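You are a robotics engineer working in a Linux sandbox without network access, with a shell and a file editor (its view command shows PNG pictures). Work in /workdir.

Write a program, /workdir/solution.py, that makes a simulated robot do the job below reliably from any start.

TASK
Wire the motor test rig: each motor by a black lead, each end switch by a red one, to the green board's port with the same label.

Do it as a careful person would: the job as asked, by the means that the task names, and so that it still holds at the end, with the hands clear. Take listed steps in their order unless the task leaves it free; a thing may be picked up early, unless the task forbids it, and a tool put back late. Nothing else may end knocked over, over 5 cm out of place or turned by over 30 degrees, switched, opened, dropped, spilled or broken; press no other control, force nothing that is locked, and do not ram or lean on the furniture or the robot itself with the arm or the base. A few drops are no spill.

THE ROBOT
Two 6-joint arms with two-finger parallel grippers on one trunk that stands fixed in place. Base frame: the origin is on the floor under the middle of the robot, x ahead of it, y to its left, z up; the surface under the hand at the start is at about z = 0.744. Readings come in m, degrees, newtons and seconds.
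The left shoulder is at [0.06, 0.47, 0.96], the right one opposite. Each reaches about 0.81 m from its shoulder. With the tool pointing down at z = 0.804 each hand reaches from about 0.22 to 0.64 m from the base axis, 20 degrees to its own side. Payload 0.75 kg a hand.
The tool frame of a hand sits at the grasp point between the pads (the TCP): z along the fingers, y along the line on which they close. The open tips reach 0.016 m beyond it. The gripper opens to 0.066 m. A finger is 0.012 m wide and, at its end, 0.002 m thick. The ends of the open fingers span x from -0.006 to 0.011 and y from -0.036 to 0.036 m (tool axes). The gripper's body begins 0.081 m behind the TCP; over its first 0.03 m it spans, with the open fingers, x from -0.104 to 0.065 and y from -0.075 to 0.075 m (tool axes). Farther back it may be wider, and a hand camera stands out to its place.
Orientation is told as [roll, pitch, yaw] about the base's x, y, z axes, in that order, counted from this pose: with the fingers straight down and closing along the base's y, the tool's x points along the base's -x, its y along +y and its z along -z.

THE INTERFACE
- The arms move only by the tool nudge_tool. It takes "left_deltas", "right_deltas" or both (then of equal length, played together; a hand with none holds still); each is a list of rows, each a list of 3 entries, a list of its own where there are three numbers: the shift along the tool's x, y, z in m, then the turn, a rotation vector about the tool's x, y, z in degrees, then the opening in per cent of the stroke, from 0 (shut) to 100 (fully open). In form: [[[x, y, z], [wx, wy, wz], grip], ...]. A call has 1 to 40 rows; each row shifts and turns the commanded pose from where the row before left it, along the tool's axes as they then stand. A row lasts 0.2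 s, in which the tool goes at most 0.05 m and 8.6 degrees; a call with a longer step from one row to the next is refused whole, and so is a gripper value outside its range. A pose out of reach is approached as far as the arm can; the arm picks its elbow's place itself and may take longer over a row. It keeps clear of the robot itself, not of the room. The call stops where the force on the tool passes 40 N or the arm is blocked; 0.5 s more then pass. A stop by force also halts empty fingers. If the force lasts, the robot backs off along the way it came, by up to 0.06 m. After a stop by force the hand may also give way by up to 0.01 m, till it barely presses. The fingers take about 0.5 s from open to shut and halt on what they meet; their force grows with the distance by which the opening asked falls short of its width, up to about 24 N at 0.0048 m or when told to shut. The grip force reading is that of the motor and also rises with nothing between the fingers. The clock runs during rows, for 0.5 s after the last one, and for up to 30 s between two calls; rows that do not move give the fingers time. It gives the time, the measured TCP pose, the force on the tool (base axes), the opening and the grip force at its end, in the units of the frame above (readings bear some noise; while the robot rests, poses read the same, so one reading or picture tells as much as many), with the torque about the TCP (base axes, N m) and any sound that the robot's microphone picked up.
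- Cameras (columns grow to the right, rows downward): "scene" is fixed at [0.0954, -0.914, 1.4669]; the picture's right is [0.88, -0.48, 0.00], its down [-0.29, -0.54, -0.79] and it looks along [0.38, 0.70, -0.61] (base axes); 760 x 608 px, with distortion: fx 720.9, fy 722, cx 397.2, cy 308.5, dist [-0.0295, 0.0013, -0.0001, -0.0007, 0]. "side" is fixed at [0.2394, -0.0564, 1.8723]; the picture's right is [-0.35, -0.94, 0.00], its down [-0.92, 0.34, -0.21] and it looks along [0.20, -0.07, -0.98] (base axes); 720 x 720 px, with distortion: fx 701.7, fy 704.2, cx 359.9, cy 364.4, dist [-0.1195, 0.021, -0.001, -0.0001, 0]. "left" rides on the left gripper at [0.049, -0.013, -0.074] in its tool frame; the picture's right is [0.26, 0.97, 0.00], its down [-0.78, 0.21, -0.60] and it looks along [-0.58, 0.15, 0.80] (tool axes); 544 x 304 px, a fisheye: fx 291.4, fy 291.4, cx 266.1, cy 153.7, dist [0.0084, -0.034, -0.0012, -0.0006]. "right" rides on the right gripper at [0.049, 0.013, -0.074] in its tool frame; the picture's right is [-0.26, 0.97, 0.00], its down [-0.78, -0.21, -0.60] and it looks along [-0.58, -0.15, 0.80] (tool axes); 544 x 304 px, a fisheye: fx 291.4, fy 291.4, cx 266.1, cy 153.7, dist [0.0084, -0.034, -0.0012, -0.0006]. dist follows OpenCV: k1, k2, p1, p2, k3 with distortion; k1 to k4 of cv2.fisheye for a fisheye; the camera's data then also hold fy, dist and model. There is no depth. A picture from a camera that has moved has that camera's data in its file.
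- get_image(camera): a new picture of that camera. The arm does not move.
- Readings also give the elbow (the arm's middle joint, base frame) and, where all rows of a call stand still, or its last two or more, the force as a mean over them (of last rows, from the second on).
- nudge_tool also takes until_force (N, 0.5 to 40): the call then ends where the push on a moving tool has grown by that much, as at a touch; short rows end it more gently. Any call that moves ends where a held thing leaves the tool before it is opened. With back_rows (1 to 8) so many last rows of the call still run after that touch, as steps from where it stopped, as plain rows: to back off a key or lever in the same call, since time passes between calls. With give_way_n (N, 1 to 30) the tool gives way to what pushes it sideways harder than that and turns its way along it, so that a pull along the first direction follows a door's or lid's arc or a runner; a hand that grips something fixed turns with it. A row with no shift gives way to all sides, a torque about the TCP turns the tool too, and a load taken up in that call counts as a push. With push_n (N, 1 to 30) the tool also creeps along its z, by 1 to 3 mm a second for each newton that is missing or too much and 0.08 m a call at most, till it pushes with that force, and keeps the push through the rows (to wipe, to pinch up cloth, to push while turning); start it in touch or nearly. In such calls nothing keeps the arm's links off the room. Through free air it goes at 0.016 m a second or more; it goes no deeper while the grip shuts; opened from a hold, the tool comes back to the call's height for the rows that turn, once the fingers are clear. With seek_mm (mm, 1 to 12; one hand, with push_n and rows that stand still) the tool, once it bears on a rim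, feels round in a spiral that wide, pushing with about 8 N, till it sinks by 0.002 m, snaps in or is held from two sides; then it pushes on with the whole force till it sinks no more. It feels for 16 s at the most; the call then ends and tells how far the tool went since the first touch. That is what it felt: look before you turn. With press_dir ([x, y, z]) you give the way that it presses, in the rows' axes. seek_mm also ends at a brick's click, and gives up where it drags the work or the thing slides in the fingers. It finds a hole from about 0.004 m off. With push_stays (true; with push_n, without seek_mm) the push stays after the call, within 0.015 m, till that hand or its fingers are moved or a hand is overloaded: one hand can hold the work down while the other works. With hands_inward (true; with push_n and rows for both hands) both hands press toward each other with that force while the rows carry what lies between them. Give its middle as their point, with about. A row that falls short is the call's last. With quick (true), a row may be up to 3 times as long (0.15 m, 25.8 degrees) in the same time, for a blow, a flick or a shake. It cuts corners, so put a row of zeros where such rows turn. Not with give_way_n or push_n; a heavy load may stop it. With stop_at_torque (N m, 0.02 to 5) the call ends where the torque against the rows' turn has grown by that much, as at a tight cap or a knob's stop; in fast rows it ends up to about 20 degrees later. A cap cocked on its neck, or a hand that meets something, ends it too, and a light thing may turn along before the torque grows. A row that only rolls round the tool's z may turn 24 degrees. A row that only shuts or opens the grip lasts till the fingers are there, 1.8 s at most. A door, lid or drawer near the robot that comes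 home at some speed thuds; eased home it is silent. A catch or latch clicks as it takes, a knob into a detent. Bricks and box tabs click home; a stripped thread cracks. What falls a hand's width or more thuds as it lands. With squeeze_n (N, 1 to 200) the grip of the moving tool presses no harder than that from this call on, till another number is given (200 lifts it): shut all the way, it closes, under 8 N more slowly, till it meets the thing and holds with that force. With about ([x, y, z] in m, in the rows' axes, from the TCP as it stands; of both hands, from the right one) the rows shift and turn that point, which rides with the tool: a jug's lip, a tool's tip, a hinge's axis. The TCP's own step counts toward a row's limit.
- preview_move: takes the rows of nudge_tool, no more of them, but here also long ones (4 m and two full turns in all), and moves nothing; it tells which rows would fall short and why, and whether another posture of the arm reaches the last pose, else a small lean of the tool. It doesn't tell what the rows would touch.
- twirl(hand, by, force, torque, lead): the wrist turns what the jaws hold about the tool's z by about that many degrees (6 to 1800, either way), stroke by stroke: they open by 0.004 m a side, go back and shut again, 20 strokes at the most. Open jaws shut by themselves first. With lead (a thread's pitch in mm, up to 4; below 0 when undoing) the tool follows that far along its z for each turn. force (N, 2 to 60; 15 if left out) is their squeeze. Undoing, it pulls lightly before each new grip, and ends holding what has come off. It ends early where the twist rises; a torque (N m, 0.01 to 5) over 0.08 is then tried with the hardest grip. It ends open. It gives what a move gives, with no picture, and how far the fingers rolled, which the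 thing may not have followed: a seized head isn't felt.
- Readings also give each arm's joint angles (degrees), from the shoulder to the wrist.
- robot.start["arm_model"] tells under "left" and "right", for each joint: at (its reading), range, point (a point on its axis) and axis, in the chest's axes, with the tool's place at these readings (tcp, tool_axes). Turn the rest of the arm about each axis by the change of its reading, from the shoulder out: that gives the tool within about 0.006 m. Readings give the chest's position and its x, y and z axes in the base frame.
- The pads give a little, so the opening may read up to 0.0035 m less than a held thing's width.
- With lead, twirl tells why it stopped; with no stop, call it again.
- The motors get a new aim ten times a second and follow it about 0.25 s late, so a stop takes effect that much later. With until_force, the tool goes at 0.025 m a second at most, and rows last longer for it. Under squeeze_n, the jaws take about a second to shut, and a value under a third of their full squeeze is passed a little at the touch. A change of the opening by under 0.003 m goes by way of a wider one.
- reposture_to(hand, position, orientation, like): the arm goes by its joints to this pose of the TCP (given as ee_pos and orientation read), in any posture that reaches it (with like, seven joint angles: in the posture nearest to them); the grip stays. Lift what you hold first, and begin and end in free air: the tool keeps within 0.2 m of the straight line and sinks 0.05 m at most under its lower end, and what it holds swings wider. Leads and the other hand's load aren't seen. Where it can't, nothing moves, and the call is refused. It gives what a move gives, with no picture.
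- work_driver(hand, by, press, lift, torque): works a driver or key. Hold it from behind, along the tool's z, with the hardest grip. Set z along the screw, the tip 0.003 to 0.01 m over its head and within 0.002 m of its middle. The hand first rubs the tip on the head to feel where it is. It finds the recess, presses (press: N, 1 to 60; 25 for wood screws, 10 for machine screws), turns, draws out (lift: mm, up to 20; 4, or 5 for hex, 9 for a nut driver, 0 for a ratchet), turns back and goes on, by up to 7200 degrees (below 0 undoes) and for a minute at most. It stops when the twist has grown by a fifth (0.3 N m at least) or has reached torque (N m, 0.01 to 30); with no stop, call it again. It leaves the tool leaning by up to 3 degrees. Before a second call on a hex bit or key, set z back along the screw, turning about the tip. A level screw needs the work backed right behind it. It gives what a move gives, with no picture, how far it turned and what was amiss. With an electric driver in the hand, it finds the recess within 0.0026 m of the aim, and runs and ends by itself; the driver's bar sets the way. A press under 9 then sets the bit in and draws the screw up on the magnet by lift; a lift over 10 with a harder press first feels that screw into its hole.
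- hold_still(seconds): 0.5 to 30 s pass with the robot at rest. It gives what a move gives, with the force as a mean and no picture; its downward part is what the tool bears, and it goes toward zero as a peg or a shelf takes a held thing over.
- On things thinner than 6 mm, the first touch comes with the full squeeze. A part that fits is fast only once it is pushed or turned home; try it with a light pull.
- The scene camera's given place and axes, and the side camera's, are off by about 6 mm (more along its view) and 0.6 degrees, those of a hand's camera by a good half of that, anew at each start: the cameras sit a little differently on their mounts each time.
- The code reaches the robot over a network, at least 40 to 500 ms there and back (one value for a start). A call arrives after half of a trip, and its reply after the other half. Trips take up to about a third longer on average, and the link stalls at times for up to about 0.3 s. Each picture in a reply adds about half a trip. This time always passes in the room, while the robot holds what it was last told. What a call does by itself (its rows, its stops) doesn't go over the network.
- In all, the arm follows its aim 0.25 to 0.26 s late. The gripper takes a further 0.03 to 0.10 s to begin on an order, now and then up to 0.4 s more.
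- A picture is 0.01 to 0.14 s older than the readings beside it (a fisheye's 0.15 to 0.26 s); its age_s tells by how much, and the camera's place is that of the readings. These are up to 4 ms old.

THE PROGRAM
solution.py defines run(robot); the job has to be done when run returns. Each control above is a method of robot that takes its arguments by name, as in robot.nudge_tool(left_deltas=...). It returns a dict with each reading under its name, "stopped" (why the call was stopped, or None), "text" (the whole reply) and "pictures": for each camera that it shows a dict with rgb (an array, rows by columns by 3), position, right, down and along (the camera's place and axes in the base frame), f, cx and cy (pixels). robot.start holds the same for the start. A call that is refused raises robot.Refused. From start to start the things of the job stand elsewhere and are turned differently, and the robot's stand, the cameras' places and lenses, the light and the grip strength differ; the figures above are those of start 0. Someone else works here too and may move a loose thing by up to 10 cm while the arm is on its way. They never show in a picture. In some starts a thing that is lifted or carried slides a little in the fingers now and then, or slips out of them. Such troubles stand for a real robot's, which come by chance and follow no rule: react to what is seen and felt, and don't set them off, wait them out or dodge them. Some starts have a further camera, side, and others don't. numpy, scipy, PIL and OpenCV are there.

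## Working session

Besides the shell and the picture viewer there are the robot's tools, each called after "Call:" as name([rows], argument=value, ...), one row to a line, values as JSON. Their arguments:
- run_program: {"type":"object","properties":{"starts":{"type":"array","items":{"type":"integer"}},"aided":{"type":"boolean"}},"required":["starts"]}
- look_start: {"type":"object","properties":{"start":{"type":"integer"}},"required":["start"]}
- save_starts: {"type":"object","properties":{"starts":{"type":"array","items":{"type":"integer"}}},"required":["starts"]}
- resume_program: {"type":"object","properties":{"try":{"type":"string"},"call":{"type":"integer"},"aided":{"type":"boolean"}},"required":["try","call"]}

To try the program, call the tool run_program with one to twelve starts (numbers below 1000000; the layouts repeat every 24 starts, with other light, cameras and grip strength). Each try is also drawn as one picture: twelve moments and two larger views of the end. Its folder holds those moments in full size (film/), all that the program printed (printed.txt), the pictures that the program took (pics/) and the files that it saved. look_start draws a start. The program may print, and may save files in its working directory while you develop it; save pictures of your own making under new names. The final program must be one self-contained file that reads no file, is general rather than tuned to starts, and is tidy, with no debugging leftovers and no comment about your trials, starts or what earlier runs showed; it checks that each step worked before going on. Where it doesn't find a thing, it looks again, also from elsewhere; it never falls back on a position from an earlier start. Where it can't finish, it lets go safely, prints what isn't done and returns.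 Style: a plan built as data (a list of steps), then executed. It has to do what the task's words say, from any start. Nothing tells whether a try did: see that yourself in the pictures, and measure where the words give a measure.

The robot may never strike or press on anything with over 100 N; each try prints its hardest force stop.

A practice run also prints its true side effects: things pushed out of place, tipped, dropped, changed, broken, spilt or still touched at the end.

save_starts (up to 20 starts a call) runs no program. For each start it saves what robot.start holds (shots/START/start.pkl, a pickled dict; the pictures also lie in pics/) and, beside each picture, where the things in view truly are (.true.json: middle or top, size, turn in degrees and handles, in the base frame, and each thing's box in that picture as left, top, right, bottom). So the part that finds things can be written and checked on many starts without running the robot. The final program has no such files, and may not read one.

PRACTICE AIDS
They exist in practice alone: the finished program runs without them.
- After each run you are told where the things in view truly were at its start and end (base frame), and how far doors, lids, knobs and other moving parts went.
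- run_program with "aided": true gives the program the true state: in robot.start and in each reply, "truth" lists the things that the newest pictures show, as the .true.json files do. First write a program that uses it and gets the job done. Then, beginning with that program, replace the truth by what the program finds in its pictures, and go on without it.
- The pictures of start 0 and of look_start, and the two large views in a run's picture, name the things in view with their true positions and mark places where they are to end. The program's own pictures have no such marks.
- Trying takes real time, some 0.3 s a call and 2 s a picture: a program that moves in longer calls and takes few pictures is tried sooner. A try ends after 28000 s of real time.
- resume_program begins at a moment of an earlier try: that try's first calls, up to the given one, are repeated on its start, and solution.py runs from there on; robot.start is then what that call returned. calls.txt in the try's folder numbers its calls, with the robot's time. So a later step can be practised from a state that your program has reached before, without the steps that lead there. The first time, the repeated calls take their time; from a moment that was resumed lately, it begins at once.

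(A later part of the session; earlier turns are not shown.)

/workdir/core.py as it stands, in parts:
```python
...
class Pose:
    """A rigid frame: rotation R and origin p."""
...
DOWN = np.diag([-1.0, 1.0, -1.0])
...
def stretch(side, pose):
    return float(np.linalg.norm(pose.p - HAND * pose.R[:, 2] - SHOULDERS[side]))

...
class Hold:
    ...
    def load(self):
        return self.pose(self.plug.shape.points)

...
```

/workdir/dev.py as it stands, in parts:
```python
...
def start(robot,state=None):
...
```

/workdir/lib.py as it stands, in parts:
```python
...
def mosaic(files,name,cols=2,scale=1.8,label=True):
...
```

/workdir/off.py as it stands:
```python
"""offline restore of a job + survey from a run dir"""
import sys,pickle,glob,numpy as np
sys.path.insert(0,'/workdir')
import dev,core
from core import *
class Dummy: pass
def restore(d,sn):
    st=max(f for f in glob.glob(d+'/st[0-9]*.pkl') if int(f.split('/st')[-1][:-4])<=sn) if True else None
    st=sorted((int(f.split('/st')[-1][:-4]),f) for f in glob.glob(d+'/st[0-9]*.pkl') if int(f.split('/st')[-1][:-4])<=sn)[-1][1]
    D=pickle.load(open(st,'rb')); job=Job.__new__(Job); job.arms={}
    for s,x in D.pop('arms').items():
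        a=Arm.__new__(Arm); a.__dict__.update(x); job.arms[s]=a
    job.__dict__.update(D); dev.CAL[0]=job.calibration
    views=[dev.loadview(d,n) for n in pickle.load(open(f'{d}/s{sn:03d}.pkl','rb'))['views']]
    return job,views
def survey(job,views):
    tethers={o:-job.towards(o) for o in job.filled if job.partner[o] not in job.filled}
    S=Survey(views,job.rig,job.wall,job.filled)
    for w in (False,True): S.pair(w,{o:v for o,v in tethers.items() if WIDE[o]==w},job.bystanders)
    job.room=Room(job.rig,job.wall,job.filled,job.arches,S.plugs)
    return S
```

View /workdir/v/a.png

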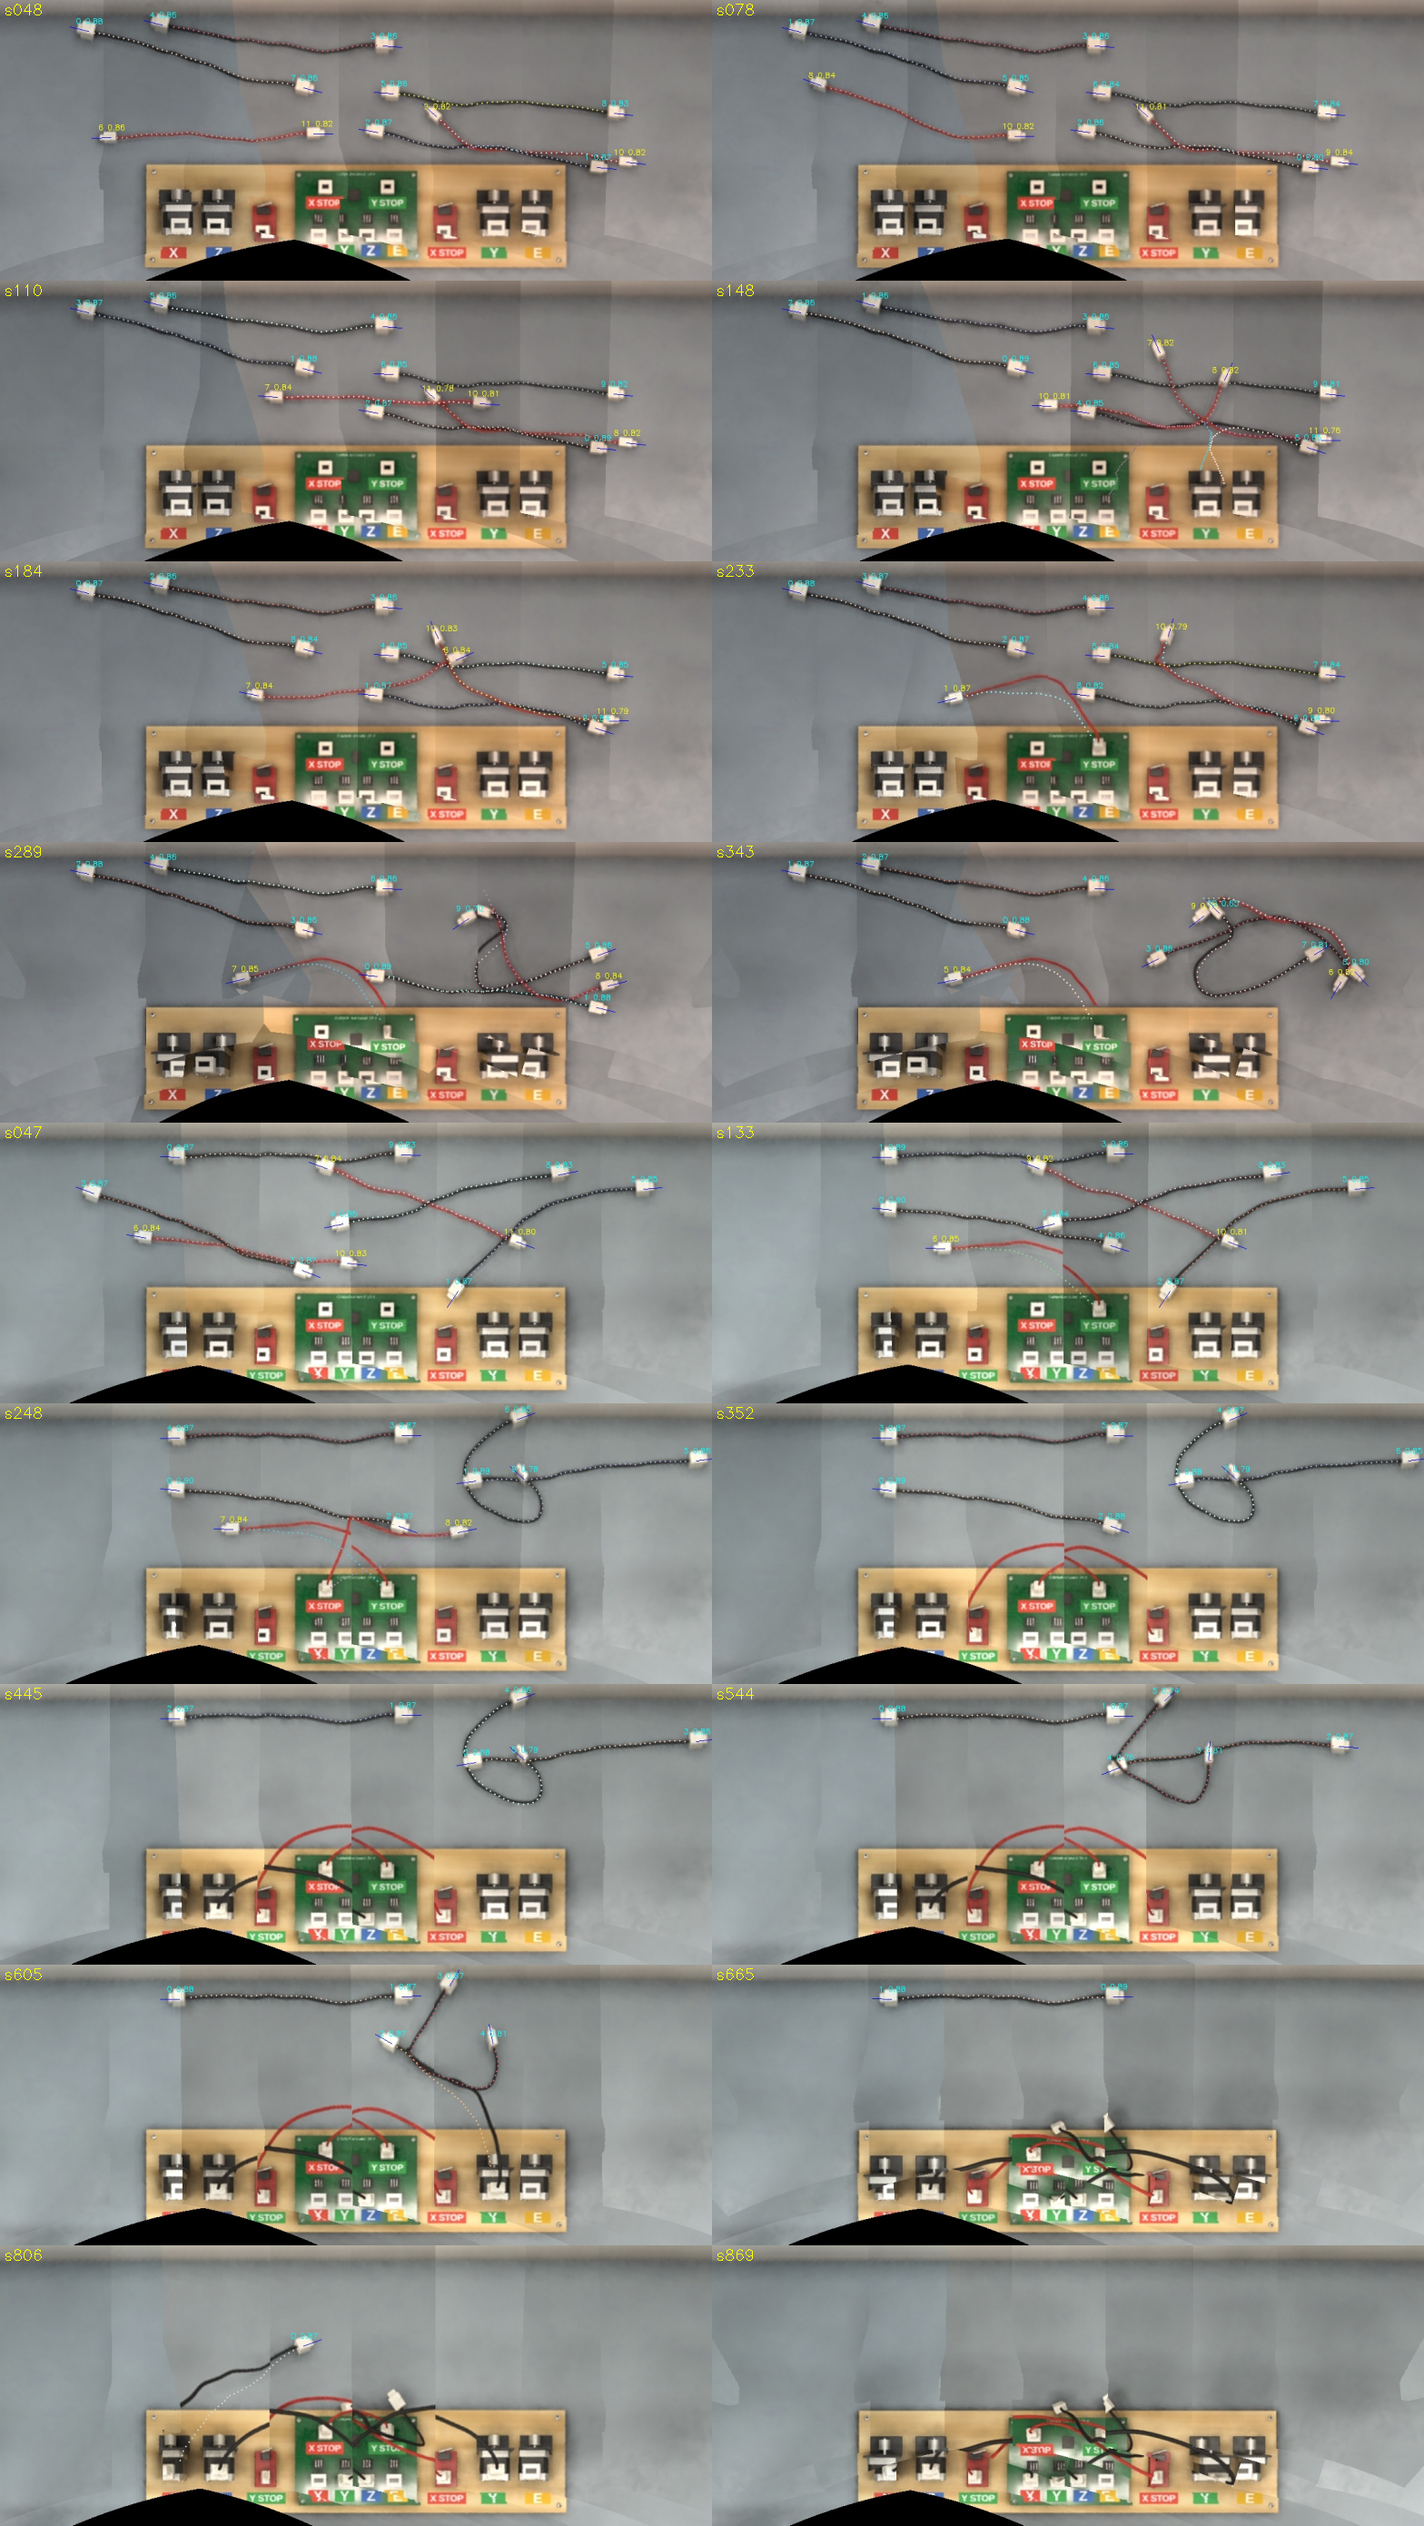

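```bash
cd /workdir; awk '/#794 pick/,0' runs/024_start7/log.txt | cut -c1-170 | head -14; python3 -c "
from lib import *
d='runs/024_start7/'
im=cv2.imread(d+'film/11_1795s.png'); print(im.shape)
mosaic([d+f for f in ['d739.jpg','d799.jpg']]+[d+'end_scene.jpg',d+'film/11_1795s.png'],'a',2,0.9)"
```

```text
> #794 pick(r[162.9 193.8   5.9]h71,10) 
    #795 nud r 7  [0.3032, -0.5645, 1.0587] [-2.5, 0.1, 1.6] F [2.6, 0.3, 1.1] op 0.0659 q [-2.4, 88.4, -21.0] t 1778.4
    #796 nud l 24  [0.3303, 0.0888, 0.8595] [-7.4, 4.2, -156.2] F [0.1, -0.8, 1.1] op 0.0449 q [-5.6, 73.1, -97.0] t 1784.0
    #797 look l 229 0.79 s0 [-0.1 -0.1 -0. ] pinch [  6.  168.8 103.4]
   rest#797 r[153.9 184.8   5.9]h71 tilt[3.1 0.7] moved[-9. -9.  0.] sc 0.30
    #798 nud l 25  [0.3333, 0.0936, 0.8092] [-7.0, 2.9, -153.7] F [-2.0, 2.1, 0.7] op 0.0449 q [-4.3, 65.7, -95.9] t 1791.4
     err [-154.1  -18.5   28. ] goal [162.8 193.2  24.4]
    #799 look l 167 0.81 s1 [ 0.3 -0.5  0.1] pinch [  8.8 173.7  52.9]
   rest#799 r[159.9 190.8   5.9]h73 tilt[3.1 0.7] moved[-3.3 -2.9  0. ] sc 0.30
  ! #800 nudge_tool heard=None stopped=row 5 (left hand): the force on the tool passed its limit at 48 N (the
    #800 nud l 24  [0.3044, 0.1141, 0.8173] [-8.3, 2.5, -168.1] F [-5.6, 5.1, 5.1] op 0.0218 q [-5.9, 62.7, -107.0] t 1794.2
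     err [-182.4    1.5   56. ] goal [162.8 193.2   4.4]
< #800 grip TROUBLE stopped in row 5 (left hand): the force on the tool passed its limit at 48 N (the readings are from after the stop); the commanded pose is now the mea
< #800 pick TROUBLE stopped in row 5 (left hand): the force on the tool passed its limit at 48 N (the readings are from after the stop); the commanded pose is now the mea
(400, 640, 3)
```

View /workdir/v/a.png

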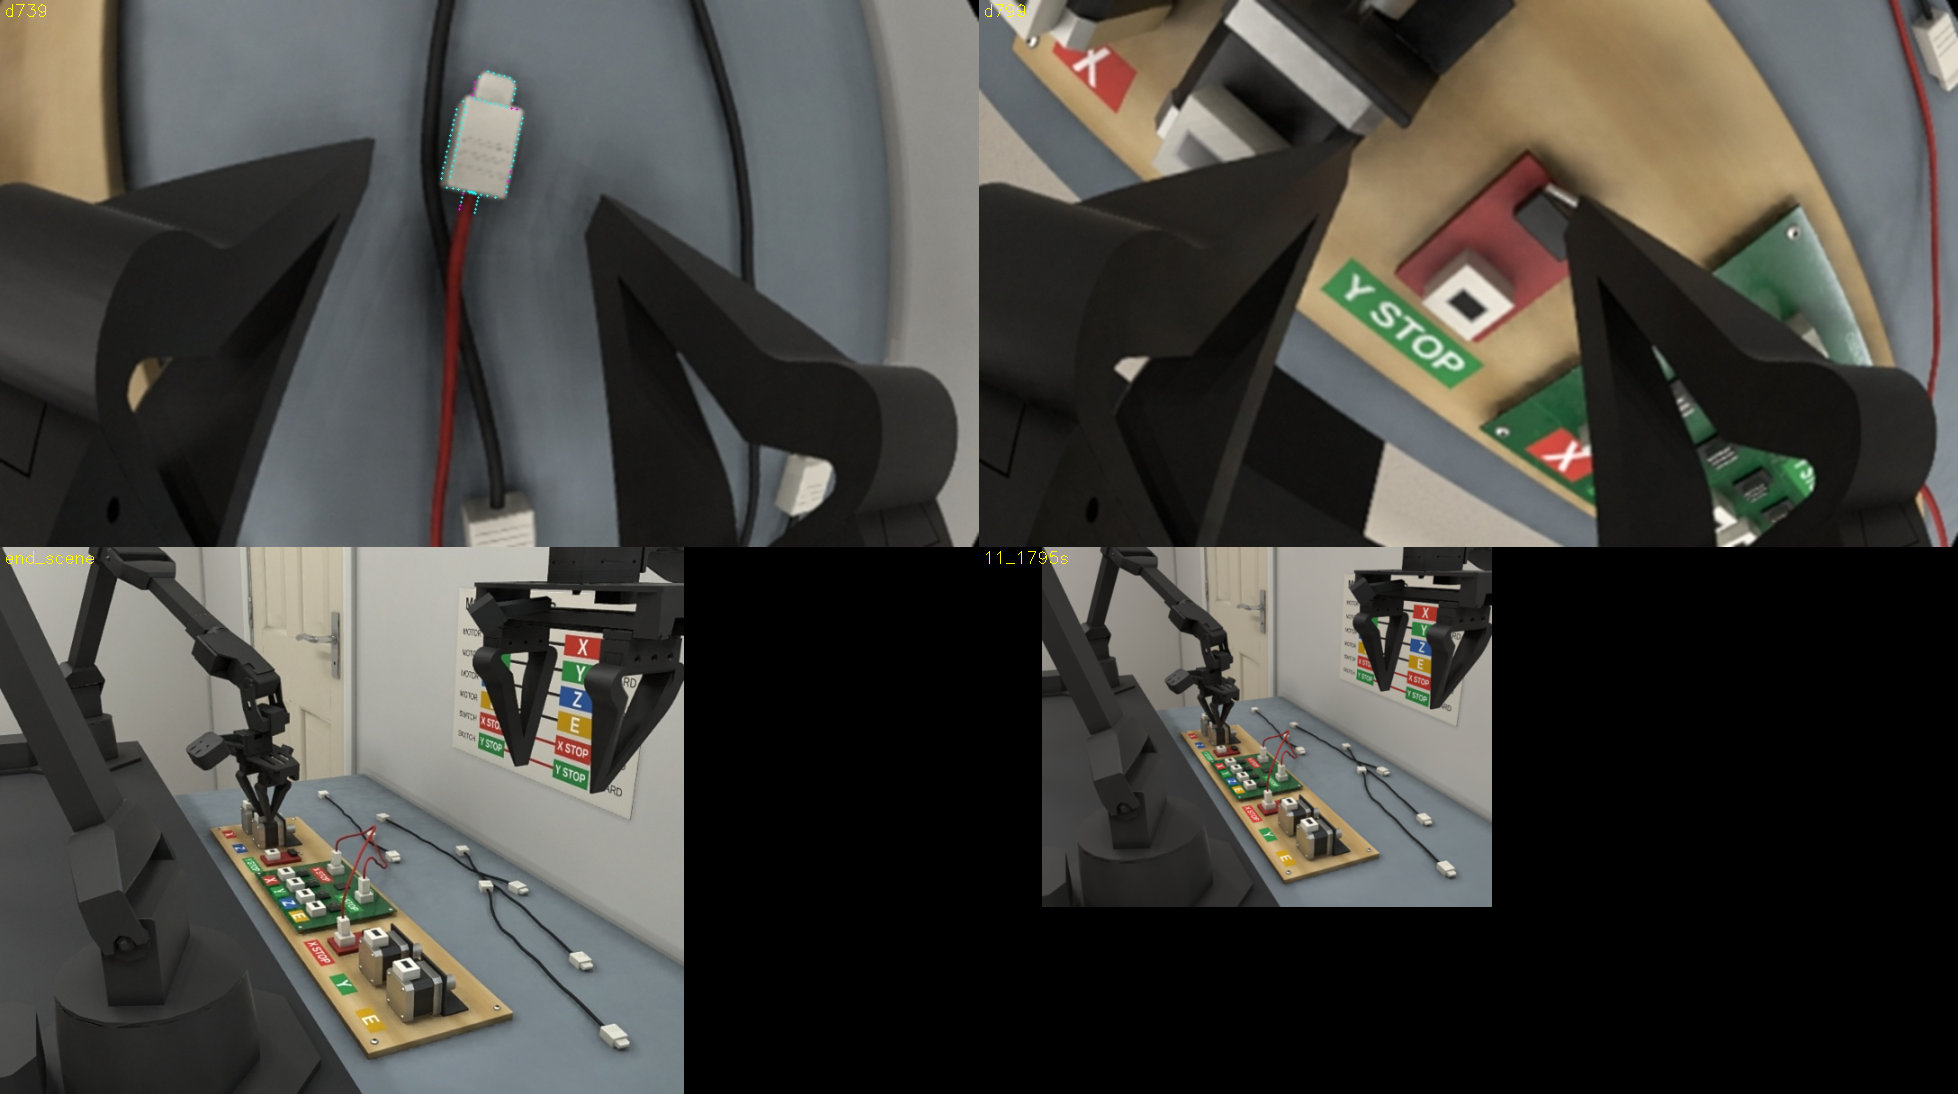

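```bash
cd /workdir; python3 - <<'EOF'
import re,glob,numpy as np
from core import *
rows=[]
for f in glob.glob('runs/02[014]*/log.txt'):
    L=open(f).read().split('\n')
    for i,l in enumerate(L):
        if l.startswith('     err'):
            v=[[float(x) for x in m.split()] for m in re.findall(r'\[(.*?)\]',l)]
            m=re.search(r'nud (.) \d+ .*?\[(.*?)\] \[(.*?)\]',L[i-1])
            if m and len(v)>1 and v[1][2]<9:
                P=Pose(Rotation.from_euler('xyz',eval(m[3]),degrees=True).as_matrix()@DOWN,eval(m[2]))
                rows.append((stretch('left' if m[1]=='l' else 'right',P),np.linalg.norm(v[0]),f[5:-8],L[i-1].split()[0]))
rows.sort(); s=np.array([r[:2] for r in rows])
for a,b in zip([0,.4,.5,.55,.57,.58,.585,.59,.593,.596],[.4,.5,.55,.57,.58,.585,.59,.593,.596,.62]):
    e=s[(s[:,0]>=a)&(s[:,0]<b),1]; print(a,len(e),np.round(np.sort(e)[-8:],1),len(e) and np.median(e).round(1))
EOF
grep -rl "short" runs/*/printed.txt runs/*/log.txt 2>/dev/null | head -3; python3 -c "
import pickle; s=pickle.load(open('/workdir/shots/7/start.pkl','rb')); print(s.keys()); print(s['text'][:600])"
```

```text
0 3 [1.  1.2 8.4] 1.2
0.4 39 [  1.8   1.9   2.1   2.8   2.9   3.5 140.5 190.8] 1.2
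0.5 50 [2.4 2.5 2.7 2.7 3.  3.4 4.3 8.8] 1.5
0.55 11 [1.3 1.5 1.6 1.7 2.  2.7 3.6 4.5] 1.6
0.57 9 [0.8 1.  1.2 1.6 1.7 2.1 2.2 3.3] 1.6
0.58 19 [1.5 1.6 1.6 1.7 1.9 1.9 2.5 2.9] 1.3
0.585 5 [0.3 1.1 1.7 3.2 3.5] 1.7
0.59 7 [ 0.6  0.8  0.9  1.1  2.4  3.1 13.3] 1.1
0.593 5 [ 1.6  3.2  3.7  5.2 11.4] 3.7
0.596 0 [] 0
dict_keys(['stopped', 'text', 't', 'left_ee_pos', 'left_orientation', 'left_wrist_force', 'left_moment', 'left_opening', 'left_grip_force', 'left_joint angles', 'left_elbow', 'right_ee_pos', 'right_orientation', 'right_wrist_force', 'right_moment', 'right_opening', 'right_grip_force', 'right_joint angles', 'right_elbow', 'chest position', 'chest axes', 'pictures', 'arm_model'])
t: 0.0
left_ee_pos: [0.3915, 0.1438, 0.9725]
left_orientation: [0.9, 0.9, -0.2]
left_wrist_force: [0.6, -0.1, 0.9]
left_moment: [0.0, 0.0, 0.02]
left_opening: 0.066
left_grip_force: 0.1
left_joint angles: [44.5, 23.0, 0.0, 74.7, 0.0, 83.5, 44.3]
left_elbow: [0.185, 0.3455, 1.2135]
right_ee_pos: [0.3187, -0.1532, 1.0627]
right_orientation: [-1.0, 0.8, 0.2]
right_wrist_force: [0.0, 0.4, 0.2]
right_moment: [0.04, -0.01, 0.0]
right_opening: 0.0658
right_grip_force: 0.1
right_joint angles: [50.8, 10.7, 0.0, 75.7, 0.0, 94.9, 50.5]
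right_elbow: [0.1309, -0.381, 1.2434]
chest position: [0.0001, -0.000
```

```bash
cd /workdir && ls && wc -l parts/*.py dev.py stats.py off.py
```

```text
__pycache__
build.sh
core.py
dbg.py
dev.py
ed.py
exp.py
lay.py
lay2.py
layouts.pkl
lean.py
lib.py
off.py
old
parts
pics
rigs.pkl
runs
sets.py
shots
solution.py
st1.pkl
start0
stats.py
sv.py
t1.py
t10.py
t2.py
t3.py
t4.py
t5.py
t6.py
t7.py
t8.py
t9.py
v
   199 parts/p1_base.py
   166 parts/p2_models.py
   240 parts/p3_arm.py
    68 parts/p4_find.py
   258 parts/p5_leads.py
   154 parts/p6_room.py
   571 parts/p7_job.py
   140 dev.py
    29 stats.py
    21 off.py
  1846 total
```

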